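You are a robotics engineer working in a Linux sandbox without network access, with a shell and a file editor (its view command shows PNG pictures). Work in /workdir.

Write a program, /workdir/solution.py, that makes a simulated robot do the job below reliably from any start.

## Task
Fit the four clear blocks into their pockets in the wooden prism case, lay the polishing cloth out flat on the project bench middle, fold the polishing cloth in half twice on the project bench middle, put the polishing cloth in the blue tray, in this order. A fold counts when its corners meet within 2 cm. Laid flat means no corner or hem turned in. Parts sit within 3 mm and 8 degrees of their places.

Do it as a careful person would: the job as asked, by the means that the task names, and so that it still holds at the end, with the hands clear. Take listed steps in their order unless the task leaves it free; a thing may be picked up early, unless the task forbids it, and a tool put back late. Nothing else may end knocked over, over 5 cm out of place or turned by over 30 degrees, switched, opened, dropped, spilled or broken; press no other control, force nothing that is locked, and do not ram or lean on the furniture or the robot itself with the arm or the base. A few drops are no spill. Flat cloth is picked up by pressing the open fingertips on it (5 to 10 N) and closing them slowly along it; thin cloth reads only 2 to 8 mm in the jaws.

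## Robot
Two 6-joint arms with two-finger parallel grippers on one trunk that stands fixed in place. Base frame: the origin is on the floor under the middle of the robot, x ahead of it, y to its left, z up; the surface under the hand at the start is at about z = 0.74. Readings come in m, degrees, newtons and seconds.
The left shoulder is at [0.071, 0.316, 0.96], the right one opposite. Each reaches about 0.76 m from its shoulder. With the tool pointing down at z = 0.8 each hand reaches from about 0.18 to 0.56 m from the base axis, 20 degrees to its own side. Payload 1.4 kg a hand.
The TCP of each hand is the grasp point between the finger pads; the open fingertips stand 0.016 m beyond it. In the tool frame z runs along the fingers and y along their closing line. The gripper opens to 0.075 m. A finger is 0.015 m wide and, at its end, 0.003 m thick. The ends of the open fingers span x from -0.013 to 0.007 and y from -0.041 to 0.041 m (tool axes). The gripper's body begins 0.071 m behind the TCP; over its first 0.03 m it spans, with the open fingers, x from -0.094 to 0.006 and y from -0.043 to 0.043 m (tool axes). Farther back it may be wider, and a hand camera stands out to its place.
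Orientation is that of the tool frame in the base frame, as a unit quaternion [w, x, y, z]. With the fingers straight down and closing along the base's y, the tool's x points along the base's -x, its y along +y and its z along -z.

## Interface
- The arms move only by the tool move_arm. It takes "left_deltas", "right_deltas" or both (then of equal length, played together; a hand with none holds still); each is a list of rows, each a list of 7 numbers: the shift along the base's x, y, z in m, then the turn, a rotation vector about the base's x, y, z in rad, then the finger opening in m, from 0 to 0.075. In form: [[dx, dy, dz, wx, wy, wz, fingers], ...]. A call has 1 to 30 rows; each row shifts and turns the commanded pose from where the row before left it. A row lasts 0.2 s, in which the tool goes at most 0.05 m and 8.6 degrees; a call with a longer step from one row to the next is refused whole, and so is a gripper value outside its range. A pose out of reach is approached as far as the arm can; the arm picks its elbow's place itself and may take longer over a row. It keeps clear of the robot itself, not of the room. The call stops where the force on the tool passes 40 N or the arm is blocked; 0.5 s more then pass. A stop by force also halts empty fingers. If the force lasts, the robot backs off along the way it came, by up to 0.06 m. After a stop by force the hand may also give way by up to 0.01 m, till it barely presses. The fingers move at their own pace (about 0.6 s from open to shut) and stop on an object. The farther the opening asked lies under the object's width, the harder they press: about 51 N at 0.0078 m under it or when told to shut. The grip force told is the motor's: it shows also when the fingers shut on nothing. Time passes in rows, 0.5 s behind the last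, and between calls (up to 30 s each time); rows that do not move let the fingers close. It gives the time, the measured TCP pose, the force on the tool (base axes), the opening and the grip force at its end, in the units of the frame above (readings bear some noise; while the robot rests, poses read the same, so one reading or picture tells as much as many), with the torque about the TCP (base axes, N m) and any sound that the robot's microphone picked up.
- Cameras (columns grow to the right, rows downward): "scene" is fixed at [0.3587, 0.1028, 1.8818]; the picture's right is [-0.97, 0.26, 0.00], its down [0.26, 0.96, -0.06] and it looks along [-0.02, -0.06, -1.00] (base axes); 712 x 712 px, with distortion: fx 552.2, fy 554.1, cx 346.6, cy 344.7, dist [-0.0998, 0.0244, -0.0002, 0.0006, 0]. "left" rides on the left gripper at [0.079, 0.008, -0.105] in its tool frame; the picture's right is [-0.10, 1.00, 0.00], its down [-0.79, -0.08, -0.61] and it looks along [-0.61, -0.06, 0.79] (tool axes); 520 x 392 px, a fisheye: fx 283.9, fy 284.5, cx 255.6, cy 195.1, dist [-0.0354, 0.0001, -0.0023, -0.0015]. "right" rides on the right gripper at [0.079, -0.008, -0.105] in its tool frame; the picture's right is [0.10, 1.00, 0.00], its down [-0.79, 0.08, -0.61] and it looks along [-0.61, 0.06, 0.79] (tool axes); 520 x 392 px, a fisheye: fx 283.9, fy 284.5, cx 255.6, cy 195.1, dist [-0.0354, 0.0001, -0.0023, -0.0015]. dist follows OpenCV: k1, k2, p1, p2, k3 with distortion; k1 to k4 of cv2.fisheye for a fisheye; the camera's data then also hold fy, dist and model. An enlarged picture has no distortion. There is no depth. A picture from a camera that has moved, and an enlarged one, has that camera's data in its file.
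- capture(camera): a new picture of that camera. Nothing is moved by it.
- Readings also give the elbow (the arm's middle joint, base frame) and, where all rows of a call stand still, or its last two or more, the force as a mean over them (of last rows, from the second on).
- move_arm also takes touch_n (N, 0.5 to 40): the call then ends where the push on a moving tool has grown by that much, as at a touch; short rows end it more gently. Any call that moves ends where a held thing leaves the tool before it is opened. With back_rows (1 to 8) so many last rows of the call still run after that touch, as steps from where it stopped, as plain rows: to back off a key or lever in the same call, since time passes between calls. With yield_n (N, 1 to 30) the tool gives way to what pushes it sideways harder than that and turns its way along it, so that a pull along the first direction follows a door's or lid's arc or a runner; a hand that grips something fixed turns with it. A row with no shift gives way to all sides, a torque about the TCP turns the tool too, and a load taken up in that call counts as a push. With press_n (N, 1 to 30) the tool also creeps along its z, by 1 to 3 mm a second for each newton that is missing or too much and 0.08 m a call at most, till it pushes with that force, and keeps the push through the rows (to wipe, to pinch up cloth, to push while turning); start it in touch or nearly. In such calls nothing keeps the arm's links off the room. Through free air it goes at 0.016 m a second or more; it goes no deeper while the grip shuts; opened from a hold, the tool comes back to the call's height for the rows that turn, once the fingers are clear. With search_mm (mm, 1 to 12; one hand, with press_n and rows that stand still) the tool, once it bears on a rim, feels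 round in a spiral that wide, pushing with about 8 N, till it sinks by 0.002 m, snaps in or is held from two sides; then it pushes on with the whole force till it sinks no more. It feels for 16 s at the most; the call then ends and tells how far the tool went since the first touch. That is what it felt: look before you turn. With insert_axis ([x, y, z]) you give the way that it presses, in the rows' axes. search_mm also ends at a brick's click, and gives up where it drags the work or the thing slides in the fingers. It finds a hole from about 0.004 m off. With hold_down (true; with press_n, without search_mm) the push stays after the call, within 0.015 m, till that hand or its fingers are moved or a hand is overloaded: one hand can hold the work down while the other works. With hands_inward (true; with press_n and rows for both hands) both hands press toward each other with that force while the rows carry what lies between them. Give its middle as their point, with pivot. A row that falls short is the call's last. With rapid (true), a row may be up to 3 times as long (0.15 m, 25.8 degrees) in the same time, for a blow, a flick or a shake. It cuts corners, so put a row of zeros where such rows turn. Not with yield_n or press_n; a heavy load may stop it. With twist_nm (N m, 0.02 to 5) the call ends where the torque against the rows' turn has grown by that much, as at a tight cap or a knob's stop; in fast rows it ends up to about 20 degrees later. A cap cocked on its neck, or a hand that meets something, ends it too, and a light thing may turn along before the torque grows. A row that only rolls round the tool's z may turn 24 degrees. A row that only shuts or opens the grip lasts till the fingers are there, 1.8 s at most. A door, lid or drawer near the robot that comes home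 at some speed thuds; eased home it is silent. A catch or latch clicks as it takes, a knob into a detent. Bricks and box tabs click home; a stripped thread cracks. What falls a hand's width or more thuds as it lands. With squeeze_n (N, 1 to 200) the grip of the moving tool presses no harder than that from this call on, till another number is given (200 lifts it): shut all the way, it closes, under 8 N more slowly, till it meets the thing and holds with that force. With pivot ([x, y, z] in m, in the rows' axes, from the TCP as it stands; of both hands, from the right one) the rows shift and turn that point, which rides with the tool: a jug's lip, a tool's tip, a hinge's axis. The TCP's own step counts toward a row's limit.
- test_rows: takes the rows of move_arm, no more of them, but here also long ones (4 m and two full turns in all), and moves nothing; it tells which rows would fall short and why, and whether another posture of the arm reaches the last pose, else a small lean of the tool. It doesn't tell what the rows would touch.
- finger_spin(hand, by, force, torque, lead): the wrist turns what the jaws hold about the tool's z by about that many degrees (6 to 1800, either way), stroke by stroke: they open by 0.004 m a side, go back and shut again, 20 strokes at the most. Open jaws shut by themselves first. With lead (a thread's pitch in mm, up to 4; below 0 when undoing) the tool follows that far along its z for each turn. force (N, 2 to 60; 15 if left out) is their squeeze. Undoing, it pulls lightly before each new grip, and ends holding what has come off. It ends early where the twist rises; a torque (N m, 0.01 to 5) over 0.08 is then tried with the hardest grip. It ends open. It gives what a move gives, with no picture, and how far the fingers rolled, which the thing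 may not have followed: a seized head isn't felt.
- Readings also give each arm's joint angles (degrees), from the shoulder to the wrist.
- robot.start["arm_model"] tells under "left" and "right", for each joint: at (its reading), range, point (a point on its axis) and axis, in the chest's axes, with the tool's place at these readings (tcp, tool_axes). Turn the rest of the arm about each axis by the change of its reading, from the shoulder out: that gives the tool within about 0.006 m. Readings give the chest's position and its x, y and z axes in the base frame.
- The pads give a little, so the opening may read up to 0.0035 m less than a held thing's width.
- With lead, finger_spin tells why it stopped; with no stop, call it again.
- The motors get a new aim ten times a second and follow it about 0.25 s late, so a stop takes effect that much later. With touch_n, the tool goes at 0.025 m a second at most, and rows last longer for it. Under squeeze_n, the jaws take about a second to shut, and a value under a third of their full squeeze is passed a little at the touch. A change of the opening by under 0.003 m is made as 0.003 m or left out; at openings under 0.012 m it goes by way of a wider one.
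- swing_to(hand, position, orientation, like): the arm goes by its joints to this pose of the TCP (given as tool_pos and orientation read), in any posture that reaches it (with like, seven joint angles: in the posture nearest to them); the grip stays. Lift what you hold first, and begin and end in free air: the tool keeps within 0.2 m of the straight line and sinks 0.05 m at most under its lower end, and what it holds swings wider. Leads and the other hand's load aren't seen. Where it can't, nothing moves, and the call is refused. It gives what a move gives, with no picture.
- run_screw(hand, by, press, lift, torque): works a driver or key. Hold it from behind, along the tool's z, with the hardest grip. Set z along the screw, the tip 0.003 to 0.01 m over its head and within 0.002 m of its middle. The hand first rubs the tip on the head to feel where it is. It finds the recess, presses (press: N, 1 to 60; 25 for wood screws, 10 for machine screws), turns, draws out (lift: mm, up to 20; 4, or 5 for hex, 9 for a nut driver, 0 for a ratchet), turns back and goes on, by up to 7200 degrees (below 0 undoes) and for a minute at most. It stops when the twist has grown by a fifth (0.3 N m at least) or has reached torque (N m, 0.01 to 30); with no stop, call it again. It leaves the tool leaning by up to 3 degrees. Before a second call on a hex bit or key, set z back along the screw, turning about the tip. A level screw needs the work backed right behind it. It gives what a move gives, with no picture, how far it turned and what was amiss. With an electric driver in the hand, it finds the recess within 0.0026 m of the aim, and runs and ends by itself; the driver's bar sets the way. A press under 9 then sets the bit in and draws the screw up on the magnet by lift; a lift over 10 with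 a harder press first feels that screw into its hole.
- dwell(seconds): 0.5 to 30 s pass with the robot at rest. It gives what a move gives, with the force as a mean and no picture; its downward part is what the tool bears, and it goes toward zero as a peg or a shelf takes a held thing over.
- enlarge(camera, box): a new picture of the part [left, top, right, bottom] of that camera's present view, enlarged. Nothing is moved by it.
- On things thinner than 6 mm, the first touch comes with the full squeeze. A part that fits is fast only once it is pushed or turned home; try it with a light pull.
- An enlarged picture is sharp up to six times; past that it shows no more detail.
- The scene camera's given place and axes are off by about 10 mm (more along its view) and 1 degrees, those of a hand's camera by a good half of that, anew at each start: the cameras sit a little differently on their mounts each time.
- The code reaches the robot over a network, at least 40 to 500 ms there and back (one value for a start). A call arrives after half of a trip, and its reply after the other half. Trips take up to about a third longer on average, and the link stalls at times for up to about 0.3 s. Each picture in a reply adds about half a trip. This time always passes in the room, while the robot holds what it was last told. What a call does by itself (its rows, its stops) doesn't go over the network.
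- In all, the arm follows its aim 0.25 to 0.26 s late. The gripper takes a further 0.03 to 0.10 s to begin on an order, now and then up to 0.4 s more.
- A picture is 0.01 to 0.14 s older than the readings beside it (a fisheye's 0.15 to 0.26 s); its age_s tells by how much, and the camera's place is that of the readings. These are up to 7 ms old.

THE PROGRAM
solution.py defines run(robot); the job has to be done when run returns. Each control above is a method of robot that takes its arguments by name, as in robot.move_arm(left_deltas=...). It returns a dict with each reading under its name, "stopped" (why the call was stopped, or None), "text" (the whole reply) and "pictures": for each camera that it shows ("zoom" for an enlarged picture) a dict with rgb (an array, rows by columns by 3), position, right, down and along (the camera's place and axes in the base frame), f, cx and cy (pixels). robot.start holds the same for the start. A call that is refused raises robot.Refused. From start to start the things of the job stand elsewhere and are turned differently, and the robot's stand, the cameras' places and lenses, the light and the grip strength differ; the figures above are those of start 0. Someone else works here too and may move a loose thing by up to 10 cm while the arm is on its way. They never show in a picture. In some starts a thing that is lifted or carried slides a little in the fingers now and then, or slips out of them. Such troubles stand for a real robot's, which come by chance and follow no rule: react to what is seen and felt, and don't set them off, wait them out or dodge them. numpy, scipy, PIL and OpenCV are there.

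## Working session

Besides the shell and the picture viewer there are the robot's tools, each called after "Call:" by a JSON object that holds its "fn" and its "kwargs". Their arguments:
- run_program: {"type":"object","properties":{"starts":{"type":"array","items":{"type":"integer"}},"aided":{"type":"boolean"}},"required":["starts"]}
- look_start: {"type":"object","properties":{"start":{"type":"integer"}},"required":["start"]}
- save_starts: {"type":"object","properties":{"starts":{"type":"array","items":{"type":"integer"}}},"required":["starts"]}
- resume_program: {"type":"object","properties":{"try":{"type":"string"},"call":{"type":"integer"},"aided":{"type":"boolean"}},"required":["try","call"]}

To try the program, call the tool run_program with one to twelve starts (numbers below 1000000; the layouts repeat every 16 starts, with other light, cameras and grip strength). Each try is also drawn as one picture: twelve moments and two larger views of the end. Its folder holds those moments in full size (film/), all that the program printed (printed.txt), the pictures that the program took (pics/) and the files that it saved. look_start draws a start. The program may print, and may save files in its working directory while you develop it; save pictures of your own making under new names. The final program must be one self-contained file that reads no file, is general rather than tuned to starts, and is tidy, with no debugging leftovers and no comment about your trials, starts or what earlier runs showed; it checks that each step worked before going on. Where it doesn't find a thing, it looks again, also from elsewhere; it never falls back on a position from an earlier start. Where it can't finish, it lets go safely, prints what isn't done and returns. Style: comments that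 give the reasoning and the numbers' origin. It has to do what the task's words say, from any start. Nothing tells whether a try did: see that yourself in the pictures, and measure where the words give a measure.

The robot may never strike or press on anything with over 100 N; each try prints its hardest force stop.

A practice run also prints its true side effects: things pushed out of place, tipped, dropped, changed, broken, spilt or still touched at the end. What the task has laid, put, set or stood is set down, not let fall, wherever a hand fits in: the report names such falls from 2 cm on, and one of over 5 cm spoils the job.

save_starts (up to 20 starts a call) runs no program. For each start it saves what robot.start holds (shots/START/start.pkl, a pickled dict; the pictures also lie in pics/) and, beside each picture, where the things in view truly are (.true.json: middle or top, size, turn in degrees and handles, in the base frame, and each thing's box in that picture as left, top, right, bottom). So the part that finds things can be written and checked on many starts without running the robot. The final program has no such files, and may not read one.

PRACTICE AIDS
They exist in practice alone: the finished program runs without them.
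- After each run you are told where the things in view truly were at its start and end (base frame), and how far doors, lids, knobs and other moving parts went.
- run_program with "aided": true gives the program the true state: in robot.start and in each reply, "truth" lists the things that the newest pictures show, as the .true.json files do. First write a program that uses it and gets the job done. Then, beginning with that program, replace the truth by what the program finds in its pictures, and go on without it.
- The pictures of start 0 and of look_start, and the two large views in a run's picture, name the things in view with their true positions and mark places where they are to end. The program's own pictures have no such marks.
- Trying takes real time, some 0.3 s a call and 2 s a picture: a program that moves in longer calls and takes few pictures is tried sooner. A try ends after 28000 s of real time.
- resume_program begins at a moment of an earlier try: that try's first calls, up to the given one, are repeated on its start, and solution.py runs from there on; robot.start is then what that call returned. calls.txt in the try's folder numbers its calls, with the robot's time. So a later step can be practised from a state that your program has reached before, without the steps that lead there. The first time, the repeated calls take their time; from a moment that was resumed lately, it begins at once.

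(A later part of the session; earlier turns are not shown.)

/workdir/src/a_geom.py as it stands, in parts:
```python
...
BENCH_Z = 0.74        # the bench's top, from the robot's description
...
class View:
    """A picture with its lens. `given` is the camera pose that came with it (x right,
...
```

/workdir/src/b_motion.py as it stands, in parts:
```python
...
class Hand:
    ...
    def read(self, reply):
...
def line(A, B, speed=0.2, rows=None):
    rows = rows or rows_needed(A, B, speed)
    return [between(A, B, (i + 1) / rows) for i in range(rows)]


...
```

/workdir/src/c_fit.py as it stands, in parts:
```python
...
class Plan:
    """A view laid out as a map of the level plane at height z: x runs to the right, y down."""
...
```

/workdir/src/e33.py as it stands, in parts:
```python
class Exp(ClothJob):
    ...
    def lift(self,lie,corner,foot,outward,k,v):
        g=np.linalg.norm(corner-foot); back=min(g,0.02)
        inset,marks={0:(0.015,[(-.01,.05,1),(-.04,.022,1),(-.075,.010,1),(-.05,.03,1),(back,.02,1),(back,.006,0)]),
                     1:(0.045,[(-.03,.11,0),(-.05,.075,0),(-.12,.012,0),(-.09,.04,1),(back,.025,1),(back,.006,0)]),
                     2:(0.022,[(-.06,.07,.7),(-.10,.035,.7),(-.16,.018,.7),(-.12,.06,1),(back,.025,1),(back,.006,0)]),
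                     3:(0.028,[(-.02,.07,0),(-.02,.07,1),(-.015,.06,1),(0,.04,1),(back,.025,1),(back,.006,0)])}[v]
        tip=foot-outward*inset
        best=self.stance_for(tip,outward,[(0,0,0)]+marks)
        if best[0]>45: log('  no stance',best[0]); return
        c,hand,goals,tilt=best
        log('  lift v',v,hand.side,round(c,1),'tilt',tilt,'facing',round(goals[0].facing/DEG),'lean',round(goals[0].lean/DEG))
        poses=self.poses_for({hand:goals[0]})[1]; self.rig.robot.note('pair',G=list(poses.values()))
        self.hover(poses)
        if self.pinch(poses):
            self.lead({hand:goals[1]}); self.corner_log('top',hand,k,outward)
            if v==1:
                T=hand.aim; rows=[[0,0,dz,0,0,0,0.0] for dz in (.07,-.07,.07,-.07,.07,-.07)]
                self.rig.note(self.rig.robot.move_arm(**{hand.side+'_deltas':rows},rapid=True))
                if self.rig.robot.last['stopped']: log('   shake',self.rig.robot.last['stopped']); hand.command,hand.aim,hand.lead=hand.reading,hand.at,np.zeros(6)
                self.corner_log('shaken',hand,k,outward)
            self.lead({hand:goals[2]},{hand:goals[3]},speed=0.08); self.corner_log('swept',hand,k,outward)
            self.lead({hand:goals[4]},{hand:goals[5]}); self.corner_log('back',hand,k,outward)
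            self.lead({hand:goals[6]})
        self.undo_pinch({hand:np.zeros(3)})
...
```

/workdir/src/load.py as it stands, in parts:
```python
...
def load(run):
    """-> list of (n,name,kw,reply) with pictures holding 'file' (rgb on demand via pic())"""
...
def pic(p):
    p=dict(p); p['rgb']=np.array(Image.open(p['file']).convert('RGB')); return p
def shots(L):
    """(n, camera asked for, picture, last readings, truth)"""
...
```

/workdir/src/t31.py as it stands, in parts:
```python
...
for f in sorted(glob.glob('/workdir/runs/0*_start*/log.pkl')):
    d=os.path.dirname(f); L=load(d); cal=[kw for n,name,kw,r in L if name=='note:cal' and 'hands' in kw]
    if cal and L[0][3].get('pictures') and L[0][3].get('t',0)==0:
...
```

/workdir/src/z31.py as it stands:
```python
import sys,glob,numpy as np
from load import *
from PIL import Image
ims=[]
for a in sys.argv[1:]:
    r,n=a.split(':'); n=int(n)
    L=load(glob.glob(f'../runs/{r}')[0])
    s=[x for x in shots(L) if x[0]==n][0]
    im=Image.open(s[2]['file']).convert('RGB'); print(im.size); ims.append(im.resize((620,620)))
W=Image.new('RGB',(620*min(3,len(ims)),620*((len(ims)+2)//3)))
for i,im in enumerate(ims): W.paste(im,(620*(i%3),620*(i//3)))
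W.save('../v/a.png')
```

View /workdir/v/a.png

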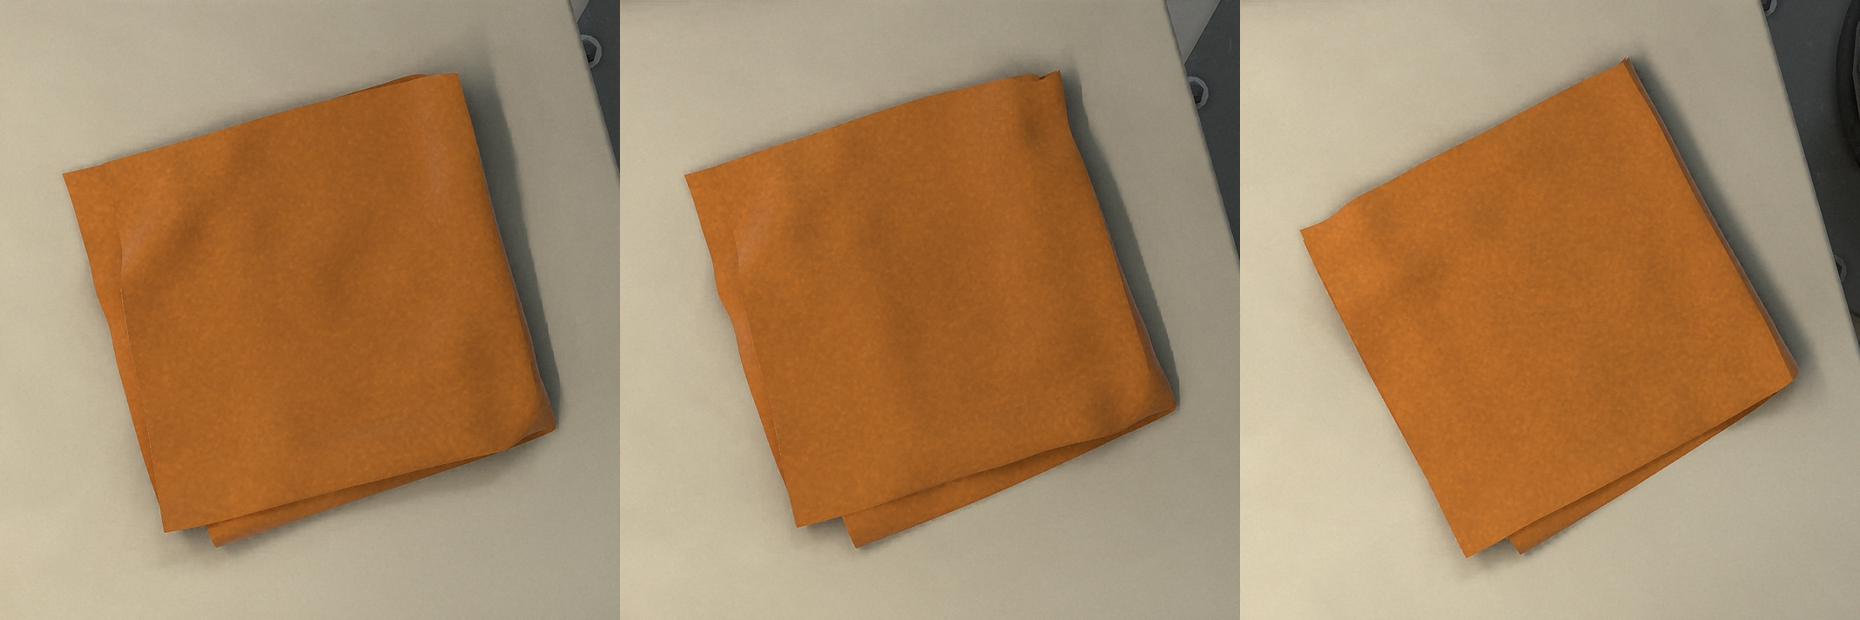

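```bash
cd /workdir; sed -n 1,292p src/c_fit.py
```

```text
# ---------------------------------------------------------------------------
# Rigid things: their shapes, and fitting these to the edges in pictures.
# Sizes were measured in enlarged pictures of the things.
# ---------------------------------------------------------------------------

def arc(radius, first, last, pieces):
    angles = np.linspace(first, last, pieces + 1) * DEG
    return radius * np.c_[np.cos(angles), np.sin(angles)]


def rectangle(length, width):
    return np.array([[1, 1], [-1, 1], [-1, -1], [1, -1]]) * vec(length, width) / 2


def sides_of(polygon):
    """Unit directions and outward normals of an anticlockwise polygon's sides."""
    ways = np.roll(polygon, -1, 0) - polygon
    ways = ways / np.linalg.norm(ways, axis=1, keepdims=True)
    return ways, np.c_[ways[:, 1], -ways[:, 0]]


def outside_by(polygon, points):
    """How far points lie beyond the sides of a convex polygon (below 0: inside)."""
    normals = sides_of(polygon)[1]
    return (np.asarray(points)[..., :2] @ normals.T - (polygon * normals).sum(1)).max(-1)


def widened(polygon, by):
    normals = sides_of(polygon)[1]
    before = np.roll(normals, 1, 0)
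    return polygon + by * (normals + before) / (1 + (normals * before).sum(1, keepdims=True))


def at_height(points, z):
    return np.c_[points, np.broadcast_to(z, len(points))]


def round_the_rim(polygon, spacing):
    """Points along a polygon's sides, with each one's side direction and outward normal (3D)."""
    lengths = np.linalg.norm(np.roll(polygon, -1, 0) - polygon, axis=1)
    counts = np.maximum(1, (lengths / spacing).astype(int))
    side = np.repeat(np.arange(len(polygon)), counts)
    share = np.concatenate([(np.arange(n) + 0.5) / n for n in counts])
    ways, normals = sides_of(polygon)
    return (polygon[side] + ways[side] * (share * lengths[side])[:, None],
            at_height(ways[side], 0), at_height(normals[side], 0))


def warmth(rgb):
    """Red against blue: high on wood and bench, low on foam and tray."""
    return (rgb[..., 0] - rgb[..., 2]) / (rgb.sum(-1) + 30)


def lack_of_tint(rgb):
    """Red against green: the clear blocks lower it on bench, wood and foam alike."""
    return 2 * (rgb[..., 0] - rgb[..., 1]) / (rgb.sum(-1) + 30)


def darkness(rgb):
    return -0.15 * np.log(rgb.sum(-1) + 30)


class Prism:
    """An upright convex prism. Like every shape here, it tells by `edges` where a camera at `eye`
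    sees its colour end: points, the edge's direction there, and the way in which its `cue` rises."""

    def __init__(self, outline, bottom, top, spacing=0.01, taper=0.0, cue=warmth):
        self.outline, self.bottom, self.top, self.cue = outline, bottom, top, cue
        self.corners = np.r_[at_height(outline, bottom), at_height(outline, top)]
        self.radius = np.linalg.norm(outline, axis=1).max()
        self.normals = sides_of(outline)[1]
        self.reaches = (outline * self.normals).sum(1)
        # The wire frame: points on all edges, the edge's direction, and the normals of its two faces.
        points, ways, normals = round_the_rim(outline, spacing)
        walls, up = normals - EZ * taper / (top - bottom), np.tile(EZ, (len(points), 1))
        parts = [(at_height(points, top), ways, walls, up),
                 (at_height(points, bottom) - taper * normals, ways, walls, -up)]
        sides = at_height(self.normals, 0)
        for z in np.arange(bottom + spacing / 2, top, spacing):
            parts.append((at_height(outline, z), np.tile(EZ, (len(outline), 1)), sides, np.roll(sides, 1, 0)))
        self.wire = [np.concatenate(column) for column in zip(*parts)]

    def edges(self, eye):
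        points, ways, first, second = self.wire
        on_outline = ((eye - points) * first).sum(1) * ((eye - points) * second).sum(1) < 0
        return points[on_outline], ways[on_outline], (first + second)[on_outline]

    def distance(self, points):
        """About how far points of the prism's own frame lie outside it."""
        z = points[..., 2]
        return np.maximum((points[..., :2] @ self.normals.T - self.reaches).max(-1), np.maximum(z - self.top, self.bottom - z))


BLOCK_HEIGHT, BOARD_HEIGHT = 0.026, 0.012
OUTLINES = {                  # about each block's centre of mass
    "triangle": arc(0.052 / math.sqrt(3), 90, 330, 2),
    "half-round": arc(0.028, 0, 180, 12) - vec(0, 0.012),
    "oblong": rectangle(0.056, 0.028),
    "round": arc(0.019, 0, 337.5, 15),
}


def block_shape(name, spacing=0.002):
    """A block as it shows in pictures: its pale edges make it look a little small."""
    outline = widened(OUTLINES[name], 0 if name == "oblong" else -0.00025)
    return Prism(outline, 0.0004 - BLOCK_HEIGHT / 2, BLOCK_HEIGHT / 2 - 0.0004, spacing, cue=lack_of_tint)


BLOCKS = {name: block_shape(name) for name in OUTLINES}
SYMMETRY = {"triangle": 3, "half-round": 1, "oblong": 2, "round": 16}


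class CaseShape:
    """The prism case: a wooden frame round dark foam, with four pale-floored pockets."""
    FLOOR, FOAM, FRAME = 0.008, 0.019, 0.021
    POCKETS = {"triangle": vec(-0.042, 0.030), "half-round": vec(0.042, 0.036),
               "oblong": vec(-0.042, -0.036), "round": vec(0.042, -0.034)}

    def __init__(self):
        self.box = Prism(rectangle(0.176, 0.146), 0, self.FRAME, 0.01)
        self.radius, self.cue = self.box.radius, warmth
        self.foam = rectangle(0.164, 0.134)
        self.holes = {name: widened(OUTLINES[name], 0.001) + middle for name, middle in self.POCKETS.items()}
        self.rims = {name: round_the_rim(hole, 0.003) for name, hole in self.holes.items()}
        self.frame_rim = round_the_rim(self.foam, 0.003)
        self.filled = set()

    def edges(self, eye):
        points, ways, normals = self.frame_rim
        parts = [(at_height(points, self.FRAME), ways, normals)]
        for name in self.holes.keys() - self.filled:
            # The floor shows between the near rim and the foot of the far wall.
            points, ways, normals = self.rims[name]
            wall_seen = ((eye[:2] - points) * normals[:, :2]).sum(1) < 0
            z, other = np.where(wall_seen, self.FLOOR, self.FOAM), np.where(wall_seen, self.FOAM, self.FLOOR)
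            sight = points + (eye[:2] - points) * ((other - z) / (eye[2] - z))[:, None]
            keep = outside_by(self.holes[name], sight - 0.002 * normals[:, :2]) < -0.001
            parts.append((at_height(points, z)[keep], ways[keep], -normals[keep]))
        return [np.concatenate(column) for column in zip(*parts)]

    def patches(self):
        """Polygons and their brightness, seen from above against a bench of brightness 1."""
        return [(self.box.outline, 0.6), (self.foam, 0.0)] + [(hole, 0.7) for hole in self.holes.values()]


TRAY_SIDE, TRAY_HEIGHT = 0.259, 0.025
TRAY = Prism(np.concatenate([arc(0.01, 90 * i, 90 * i + 90, 3) + corner
                             for i, corner in enumerate(rectangle(TRAY_SIDE - 0.02, TRAY_SIDE - 0.02))]),
             0, TRAY_HEIGHT, 0.004, taper=0.002)
BOARD = Prism(rectangle(0.18, 0.145), 0, BOARD_HEIGHT, 0.004, cue=lambda rgb: -warmth(rgb))


def edge_hits(view, shape, T, reach, shift):
    """Looks across each of the shape's edges, `reach` pixels either way, for the step in its cue.
    Gives the model points, the search directions, the pixels hit, and how many were looked for."""
    points, ways, outward = shape.edges(apply(inverse(T), view.T[:3, 3]))
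    pixels = view.project(apply(T, points))
    tangents = view.project(apply(T, points + 1e-3 * ways)) - pixels
    normals = np.c_[-tangents[:, 1], tangents[:, 0]] / (np.linalg.norm(tangents, axis=1, keepdims=True) + 1e-9)
    normals *= np.sign((normals * (view.project(apply(T, points + 1e-3 * outward)) - pixels)).sum(1))[:, None]
    pixels = pixels + shift
    shown = view.shows(pixels, 5) & ~view.hidden(pixels)
    points, pixels, normals = points[shown], pixels[shown], normals[shown]
    if not len(points):
        return points, normals, pixels, 0
    steps = np.arange(-reach - 3, reach + 3.01, 0.5)
    lines = pixels[:, None] + normals[:, None] * steps[:, None]
    beside = np.c_[-normals[:, 1], normals[:, 0]][:, None]
    colours = sum(sample(view.rgb, lines + k * beside).astype(float) for k in (-1.5, 0, 1.5)) / 3
    rise = 2 * ndimage.gaussian_filter1d(shape.cue(colours), 2, axis=1, order=1)
    peak = 6 + (rise * np.exp(-0.5 * (steps / reach) ** 2))[:, 6:-6].argmax(1)
    # Blur mixes light, not pixel values, so the exact place is taken in linear light.
    change = np.linalg.norm(ndimage.gaussian_filter1d(colours ** 2.2, 2, axis=1, order=1), axis=2)
    exact = (change * (np.abs(np.arange(len(steps)) - peak[:, None]) <= 4)).argmax(1).clip(1, len(steps) - 2)
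    row = np.arange(len(points))
    a, b, c = (change[row, exact + k] for k in (-1, 0, 1))
    good = (rise[row, peak] > 0.005) & (b >= a) & (b >= c)
    hits = pixels + normals * (steps[exact] + 0.25 * (a - c) / np.minimum(a - 2 * b + c, -1e-6))[:, None]
    return points[good], normals[good], hits[good], len(points)


LEVEL = vec(1, 1, 1e-5, 1e-5, 1e-5, 1)      # spreads for a thing that can only slide on the bench
FREE = np.ones(6)


def fit_shape(shape, T, views, reaches, spreads=FREE, axes=np.eye(3)):
    """Moves the shape from T onto the edges in the views, searching ever less far (`reaches`, in m).
    `spreads` tell how far it may stray from T, along and about `axes`.
    Returns the pose and the share of its edges that were found within 0.4 mm or a pixel."""
    start, count = T, len(views)
    scales = [view.f[0] / np.linalg.norm(view.T[:3, 3] - T[:3, 3]) for view in views]
    # Calibration leaves the views about 0.7 mm at odds, so each of several may shift by that much.
    slack = np.repeat(scales, 2) * (0.0007 if count > 1 else 1e-7)
    stiffness = linalg.block_diag(np.kron(np.eye(2), axes.T) / spreads[:, None], np.diag(1 / slack))
    shifts = np.zeros((count, 2))
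    for reach in reaches:
        found = [edge_hits(view, shape, T, max(2, round(reach * scale)), shift)
                 for view, scale, shift in zip(views, scales, shifts)]
        for _ in range(4):
            rows, misses, close = [stiffness], [stiffness @ np.r_[gap(start, T), shifts.ravel()]], 0
            for i, (view, scale, (points, normals, hits, _)) in enumerate(zip(views, scales, found)):
                world = apply(T, points)
                pixels = view.project(world)
                miss = ((pixels + shifts[i] - hits) * normals).sum(1)
                slope = np.stack([((view.project(world + 1e-5 * e) - pixels) * normals).sum(1) for e in np.eye(3)], 1) / 1e-5
                # Cauchy weights; neighbouring points err together, so each counts as good to 2 px.
                weight = 0.5 / np.sqrt(1 + (miss / max(0.5, reach * scale / 5)) ** 2)
                rows.append(np.c_[slope, np.cross(world - T[:3, 3], slope), np.kron(np.eye(count)[i], normals)] * weight[:, None])
                misses.append(miss * weight)
                close += (np.abs(miss) < max(1.0, 0.0004 * scale)).sum()
            step = np.linalg.lstsq(np.concatenate(rows), -np.concatenate(misses), rcond=None)[0]
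            T, shifts = nudged(T, step), shifts + step[6:].reshape(-1, 2)
    return T, close / max(30, sum(sought for *_, sought in found))


class Plan:
    """A view laid out as a map of the level plane at height z: x runs to the right, y down."""

    def __init__(self, view, low, high, step, z=BENCH_Z):
        self.low, self.step, self.z = vec(*low[:2]), step, z
        self.xy = np.stack(np.meshgrid(np.arange(low[0], high[0], step), np.arange(low[1], high[1], step)), -1)
        pixels = view.project(np.dstack([self.xy, np.full(self.xy.shape[:2], z)]))
        self.rgb = sample(view.rgb, pixels).astype(np.float32)
        self.seen = view.shows(pixels) & ~view.hidden(pixels)

    def place(self, cells):
        return self.low + np.asarray(cells, float) * self.step

    def covered(self, polygon):
        mask = np.zeros(self.seen.shape, np.uint8)
        cv2.fillPoly(mask, [np.round((polygon[:, :2] - self.low) / self.step * 16).astype(np.int32)], 1, shift=4)
        return mask > 0

    def match(self, image, patches, yaws, scales=(1.0,)):
        """Where a pattern of patches fits the image best: (score, middle, yaw, scale) for each yaw
        and scale, the best first."""
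        half = int((np.linalg.norm(patches[0][0], axis=1).max() * max(scales) + 0.005) / self.step)
        image = cv2.copyMakeBorder(np.where(self.seen, image, np.median(image[self.seen])).astype(np.float32),
                                   half, half, half, half, cv2.BORDER_REPLICATE)
        results = []
        for yaw in yaws:
            for scale in scales:
                pattern = np.ones((2 * half + 1, 2 * half + 1), np.float32)
                for polygon, value in patches:
                    cells = polygon @ turn(EZ * yaw)[:2, :2].T * scale / self.step + half
                    cv2.fillPoly(pattern, [np.round(cells * 16).astype(np.int32)], value, shift=4)
                _, score, _, cell = cv2.minMaxLoc(cv2.matchTemplate(image, pattern, cv2.TM_CCOEFF_NORMED))
                results.append((score, self.place(cell), yaw, scale))
        return sorted(results, key=lambda result: -result[0])


def yaw_of(T):
    return heading(T[:3, 0])


def search_for(view, shape, low, high, yaws, scales=(1.0,)):
    """Rough poses of the case or the tray within a part of the bench, the likeliest first."""
    plan = Plan(view, low, high, 0.003, BENCH_Z + 0.02)
    if plan.seen.mean() < 0.05:
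        return []
    if shape is TRAY:
        image, patches = np.clip(warmth(plan.rgb), -0.2, 0.02), [(TRAY.outline, 0.0)]
    elif shape is BOARD:    # warmer than the bench, but not as warm as the cloth
        image, patches = np.clip(np.abs(warmth(plan.rgb) - 0.21), 0.03, 0.12), [(BOARD.outline, 0.0)]
    else:
        image, patches = np.log(plan.rgb[..., 0] + 20), shape.patches()
    eye, poses = view.T[:3, 3], []
    for _, middle, yaw, scale in plan.match(image, patches, yaws, scales):
        x, y, z = eye + (vec(*middle, plan.z) - eye) / scale
        poses.append(level_pose(x, y, z - 0.02, yaw))
    return poses


def find_bench_corner(view):
    """(x of the bench's front edge, y of its left end, at the wall). The bench is square to the
    robot, redder than the green wall, and lighter and warmer than the floor."""
    plan = Plan(view, (0.0, -0.1), (0.7, 1.1), 0.003)
    x, y = plan.xy[0, :, 0], plan.xy[:, 0, 1]
    red, green, blue = np.log(plan.rgb + 8).transpose(2, 0, 1)
    middle = plan.seen & (plan.xy[..., 0] > 0.3) & (plan.xy[..., 1] < 0.6)

    def rise(cue, depth, strip, axis):
        """The cue's slope across a strip. Things on the bench are outvoted, or cut off at its own value."""
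        cue = np.clip(cue - np.median(cue[middle]), -depth, 0)
        profile = np.percentile(np.compress(strip, np.where(plan.seen, cue, -depth), axis), 70, axis)
        return ndimage.gaussian_filter1d(profile, 2, order=1)

    left = y[np.argmin(rise(red - green, 0.12, (x > 0.28) & (x < 0.6), 1) * (y > 0.55))]
    front = x[np.argmax(rise(3 * red - 2 * blue, 0.8, y < left - 0.02, 0) * (x > 0.1) * (x < 0.45))]
    return front, left
```

```bash
cd /workdir; grep -h -E "find tray|tray grip|lane|== tray" runs/046_start{0,1,12}/*/log.txt runs/046_start{0,1,12}/log.txt runs/042*/log.txt runs/042*/*/log.txt 2>/dev/null | cut -c1-150; ls runs/046_start0; python3 -c "
import json,glob
for s in (0,1,12):
    t=json.load(open(glob.glob(f'shots/{s}/pics/*scene*.true.json')[0]))
    for x in (t if isinstance(t,list) else t.get('things',t)):
        if any(k in x['name'] for k in('tray','tub')): print(s,{k:v for k,v in x.items() if k!='box'})
"
```

```text
find tray [ 0.4591 -0.2401  0.7408] -6.576209899905698 0.9538461538461539
lane [0.461 0.063] middle 0.10800000000000076 shift -0.04884304894087471 ['case', 'tray', 'board', 'shirt', 'tub']
   tray grip 0.0027 [ 0.24 -0.14  0.79]
find tray [ 0.4596 -0.284   0.7403] 83.12007316801265 0.9538461538461539
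145 == tray share 0.27 quad [175. 181. 199. 173.] flaw 5 open 0.26 top 0.765 mid [ 0.549 -0.21 ] d01,23,12,03,02,13 [ 3. 25. 19. 32. 20. 33.] C [[-9, 
   tray grip 0.0027 [0.41 0.17 1.23]
find tray [0.8527 0.6518 0.6844] 31.616815494402054 0.08287292817679558
find tray [ 0.3203 -0.1127  0.7415] 79.66627347590172 0.7
lane [0.435 0.137] middle 0.20700000000000085 shift -0.10893700547340035 ['case', 'tray', 'board', 'shirt', 'tub']
   tray grip 0.0027 [-0.54 -0.07 -0.02]
find tray [ 0.3216 -0.2208  0.7387] 79.94987384608265 0.8884615384615384
173 == tray share 0.27 quad [172. 183. 203. 176.] flaw 23 open 0.27 top 0.763 mid [ 0.432 -0.168] d01,23,12,03,02,13 [39.  9. 35. 12. 15. 39.] C [[-7,
   tray grip 0.0029 [-0.95  0.12  0.16]
find tray [ 0.3183 -0.1186  0.7416] 79.3578874493653 0.8038461538461539
find tray [ 0.3763 -0.0115  0.7414] 0.22637126152994239 0.8692307692307693
lane [0.435 0.152] middle 0.2520000000000009 shift -0.1764097917972473 ['case', 'tray', 'board', 'shirt', 'tub']
   tray grip 0.0027 [-0.21 -0.15  0.8 ]
find tray [ 0.3769 -0.1855  0.7409] 0.16792566553382537 0.9635416666666666
164 == tray share 0.29 quad [188. 175. 223. 177.] flaw 21 open 0.28 top 0.764 mid [ 0.45  -0.089] d01,23,12,03,02,13 [47. 19.  7. 39. 50. 12.] C [[-16
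   tray grip 0.0027 [0.45 0.02 0.36]
find tray [0.7944 0.7916 0.6869] 31.358430671281106 0.05511811023622047
find tray [ 0.4591 -0.2401  0.7407] 83.4287075624228 0.9576923076923077
lane 0.10171337063921079 middle 0.10800000000000076 left 0.29671337063921077 right -0.0981857237607 shift 0.004899094399910819
81 == tray share 0.27 quad [174. 176. 191. 179.] flaw 12 open 0.26 top 0.76 mid [ 0.545 -0.168] d01,23,12,03,02,13 [13. 10.  5.  7. 17.  5.] C [[-9, 2
calls.txt
film
film.png
log.pkl
log.txt
pics
printed.txt
solution.py
0 {'name': 'cloth tray', 'top': [0.451, -0.242, 0.744], 'size': [0.254, 0.254], 'yaw': -96.0}
0 {'name': 'blue tray', 'centre': [0.451, -0.242, 0.752], 'size': [0.26, 0.26, 0.025], 'yaw': -96.0, 'tilt': 0, 'foot_top_z': [0.74, 0.765]}
1 {'name': 'cloth tray', 'top': [0.323, -0.115, 0.744], 'size': [0.254, 0.254], 'yaw': -101.0}
1 {'name': 'blue tray', 'centre': [0.323, -0.115, 0.752], 'size': [0.26, 0.26, 0.025], 'yaw': -101.0, 'tilt': 0, 'foot_top_z': [0.74, 0.765]}
12 {'name': 'cloth tray', 'top': [0.371, -0.008, 0.744], 'size': [0.254, 0.254], 'yaw': -89.0}
12 {'name': 'blue tray', 'centre': [0.371, -0.008, 0.752], 'size': [0.26, 0.26, 0.025], 'yaw': -89.0, 'tilt': 0, 'foot_top_z': [0.74, 0.765]}
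```

```bash
cd /workdir; tail -n 12 runs/046_start1/printed.txt | cut -c1-600; tail -n 8 runs/048_start1/printed.txt | cut -c1-400; grep -l -i "tub" runs/*/printed.txt | head; sed -n 1,45p runs/046_start1/log.txt | cut -c1-170
```

```text
find case [0.4486 0.5615 0.7412] -87.95353823987197 0.8256130790190735
find tray [ 0.3203 -0.1127  0.7415] 79.66627347590172 0.7
find board [0.2629 0.542  0.7352] 87.44637732132328 0.8588957055214724
lane [0.435 0.137] middle 0.20700000000000085 shift -0.10893700547340035 ['case', 'tray', 'board', 'shirt', 'tub']
   tray grip 0.0027 [-0.54 -0.07 -0.02]
find tray [ 0.3216 -0.2208  0.7387] 79.94987384608265 0.8884615384615384
17 == r0 share 0.16 quad [118. 297.  74. 202.] flaw 18 open 0.17 top 0.816 mid [0.34  0.179] d01,23,12,03,02,13 [ 90. 203. 187.  77. 261.  77.] 
 tips [([0.37, 0.01], 0.0, 0.0, False), ([0.375, 0.204], 0.0, 0.01, False), ([0.375, 0.285], 0.08, 0.15, False), ([0.349, 0.288], 0.01, 0.03, False), ([0.311, 0.278], 0.5
 pair 2.14 [array([0.362, 0.038]), array([0.3249, 0.2497])] 12
   strayed 0
   miss [-0.7 -0.2 -0.1 -0.1  0.1 -0.1]
   miss [-2.2 -0.5 -2.3  0.   0.3  0.1]
   21 right shut [-5.7 -4.1 -6.  -1.1  0.7 -0.4] F [0.34 0.1  8.78] 0.0026 53.1 [12. 10.]
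   21 left shut [-4.6 -1.3 -0.3  0.   0.8  0.4] F [-0.39  0.18 11.62] 0.0018 48.4 [12. 10.]
   up [0.0026, 0.0018]
 laid -1 0.334 [0.0026, 0.0017] [0.001921283218154179, 0.5050080600421668]
39 == r1 share 0.55 quad [435. 360. 316.  54.] flaw 40 open 0.54 top 0.767 mid [0.344 0.147] d01,23,12,03,02,13 [318. 217. 319. 233. 381. 136.] 
 tips [([0.236, -0.051], 0.0, np.float64(0.01), True), ([0.328, -0.019], 0.0, np.float64(0.14), False), ([0.499, 0.132], 0.87, np.float64(2.54), False), ([0.298, 0.362], 
 pair 5.67 [array([0.4734, 0.1485]), array([0.302, 0.336])] 41
   strayed 0
   miss [-0.2  3.5  1.1  0.6  0.1  0.1]
   miss [-3.   0.4 -2.3 -0.1  0.6 -0.2]
   44 right shut [-10.6   1.2  -6.5  -0.5   1.9   0.4] F [-1.05 -0.05  8.67] 0.0032 9.7 [41. 30.]
   44 left shut [-1.4 -1.6 -0.7 -0.2  0.   0.2] F [ 0.35  0.2  11.64] 0.0029 7.6 [41. 10.]
   up [0.002, 0.002]
 laid 1 0.227 [0.002, 0.002] [0.8670595049359888, 0.2939680963223039]
54 == r2 share 0.91 quad [338. 330. 329. 342.] flaw 23 open 0.89 top 0.761 mid [0.465 0.132] d01,23,12,03,02,13 [339. 331. 320. 291. 463. 443.] 
  gaps [[0.63, 0.31], [0.28, 0.31], [0.28, -0.04], [0.63, -0.04]] [21. 28. 20. 21.] 30
 iron left 0.0 [0.28 0.31] 28
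60 == r3 share 0.98 quad [349. 348. 345. 347.] flaw 10 open 0.96 top 0.75 mid [0.429 0.17 ] d01,23,12,03,02,13 [338. 338. 344. 339. 488. 473.] 
  gaps [[0.59, 0.35], [0.24, 0.35], [0.25, -0.0], [0.6, 0.0]] [ 9. 12.  6.  6.] 12
 iron left 0.7 [0.24 0.35] 12
66 == r4 share 0.99 quad [348. 346. 348. 351.] flaw 10 open 0.97 top 0.75 mid [0.388 0.218] d01,23,12,03,02,13 [339. 340. 346. 340. 486. 479.] 
  gaps [[0.21, 0.4], [0.2, 0.05], [0.55, 0.04], [0.56, 0.39]] [10.  5.  4.  9.] 10
 centre [ 0.0049 -0.0166  0.    ] [ 0. -0.  0.]
 fold 6.1 Lay(middle=array([0.42  , 0.2234, 0.74  ]), heading=1.5707963267948966, way=1, roll=0.5235987755982988, run=0.24) [(89, 40), (89, 0)]
   strayed 0
   miss [-2.5  2.1 -0.5 -2.4  0.5  0.2]
   miss [-1.9 -0.7 -0.6  0.1  0.2 -0.4]
   70 right shut [-4.7 -3.9 -5.3 -1.9  0.4 -0.6] F [ 0.42 -0.18 10.82] 0.0017 52.8 [89. 37.]
   70 left shut [-1.3 -0.9 -2.  -0.   0.1  0.4] F [ 0.11 -0.08 12.15] 0.0018 52.9 [89.  0.]
   up [0.0017, 0.0018]
    72 up [0.0017, 0.0018] [[166, 168, 7], [160, -178, 6], [-152, -177, 1], [-141, 163, 10]] [346. 340. 312. 307. 469. 455.]
    74 hang [0.0017, 0.0018] [[18, 168, 20], [24, -178, 34], [13, -169, 22], [0, 160, 21]] [346. 329.  19.  20. 337. 339.]
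    76 down [0.0017, 0.0018] [[162, 171, 14], [159, -176, 4], [156, -180, 1], [153, 161, 1]] [347. 341.   6.  19. 351. 337.]
```

View /workdir/runs/046_start1/film.png

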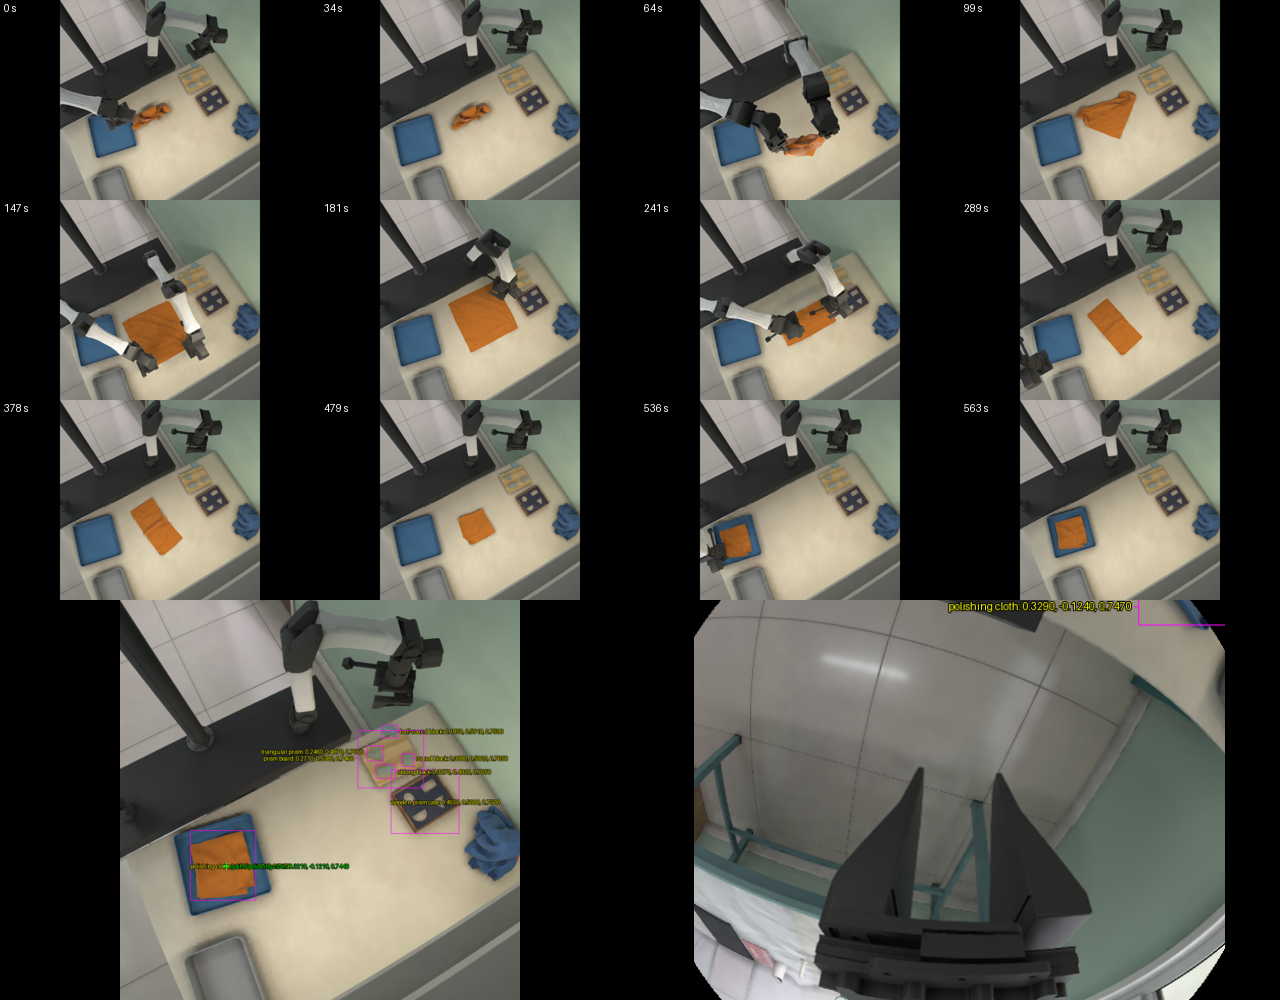

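```bash
cd /workdir/src; cat > z32.py <<'E'
import sys,glob,numpy as np
from load import *
exec(''.join(open(f).read() for f in sorted(glob.glob('[a-l]_*.py')))); log=lambda *a:None
L=load('../runs/046_start1')
cal=[kw for n,name,kw,r in L if name=='note:cal'][0]
ims=[]
for n,cam,p,last,truth in shots(L):
    if cam=='scene' and p.get('model') and n in range(0,67):
        v=View(pic(p)); v.T=np.array(cal['scene'])
        pl=Plan(v,(0.3,-0.45),(0.8,0.1),0.002,BENCH_Z+0.06); im=pl.rgb.astype(np.uint8).copy()
        for x in np.arange(0.3,0.81,0.1): cv2.line(im,(int((x-.3)/.002),0),(int((x-.3)/.002),300),(255,255,0),1)
        for y in np.arange(-0.4,0.11,0.1): cv2.line(im,(0,int((y+.45)/.002)),(300,int((y+.45)/.002)),(255,255,0),1)
        cv2.putText(im,str(n),(5,20),0,0.7,(255,0,0),2); ims.append(im)
Image.fromarray(np.hstack(ims[:7])).save('../v/a.png')
for n,name,kw,r in L:
    if name=='move_arm' and 40<n<54: print(n,r['right_tool_pos'],r['right_orientation'],r['right_force'],r['stopped'])
E
python3 z32.py
```

```text
41 [0.4684, 0.1531, 0.859] [0.281, -0.346, 0.889, 0.106] [1.7, 0.6, 0.4] None
43 [0.4666, 0.1562, 0.7836] [0.254, -0.349, 0.896, 0.101] [-2.6, -2.2, 0.9] None
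44 [0.4567, 0.1511, 0.7637] [0.236, -0.353, 0.9, 0.099] [-1.5, -0.5, 7.7] None
45 [0.4632, 0.1521, 0.78] [0.244, -0.355, 0.896, 0.105] [-1.2, 1.0, -0.2] None
46 [0.3195, 0.0249, 1.138] [0.385, -0.078, 0.919, 0.04] [-0.4, 0.2, -0.8] None
47 [0.3194, 0.016, 1.1386] [0.385, -0.077, 0.919, 0.044] [-0.2, 2.1, 1.9] None
48 [0.3193, 0.0144, 1.1397] [0.386, -0.077, 0.918, 0.058] [0.4, 3.4, 0.9] None
49 [0.3932, 0.0251, 1.0013] [0.199, -0.047, 0.979, 0.019] [-1.7, -1.1, -0.2] None
50 [0.6, 0.0296, 0.7808] [0.345, -0.024, 0.938, 0.013] [0.3, 0.6, 1.0] None
51 [0.6003, 0.0047, 0.8079] [0.343, -0.024, 0.939, 0.007] [2.8, 3.6, -0.2] None
52 [0.1244, -0.5133, 0.9929] [0.004, 0.598, 0.801, -0.027] [0.9, -0.8, 0.4] None
```

View /workdir/v/a.png

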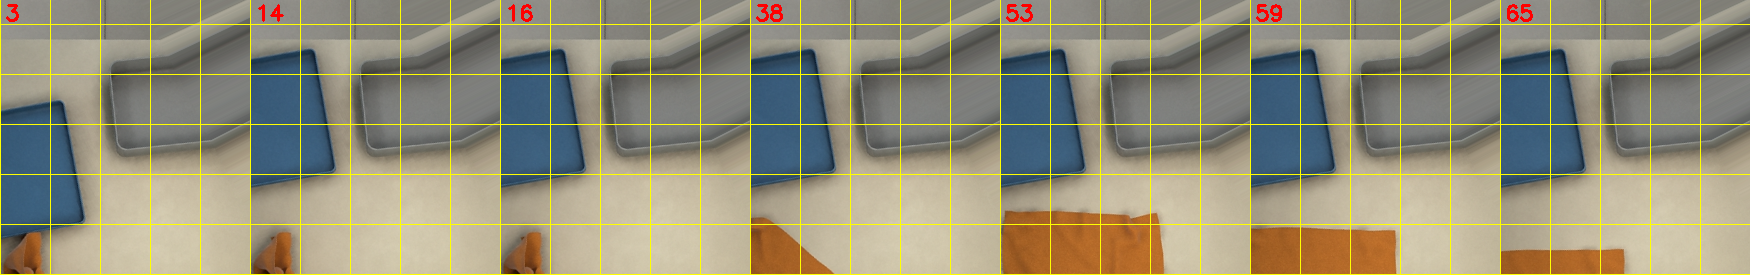

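```bash
cd /workdir/src; python3 z31.py 043_start5:93 046_start1:156 046_start12:146 046_start0:128 046_start0:145 042_start0:81
```

```text
(712, 712)
(712, 712)
(712, 712)
(712, 712)
(712, 712)
(712, 712)
```

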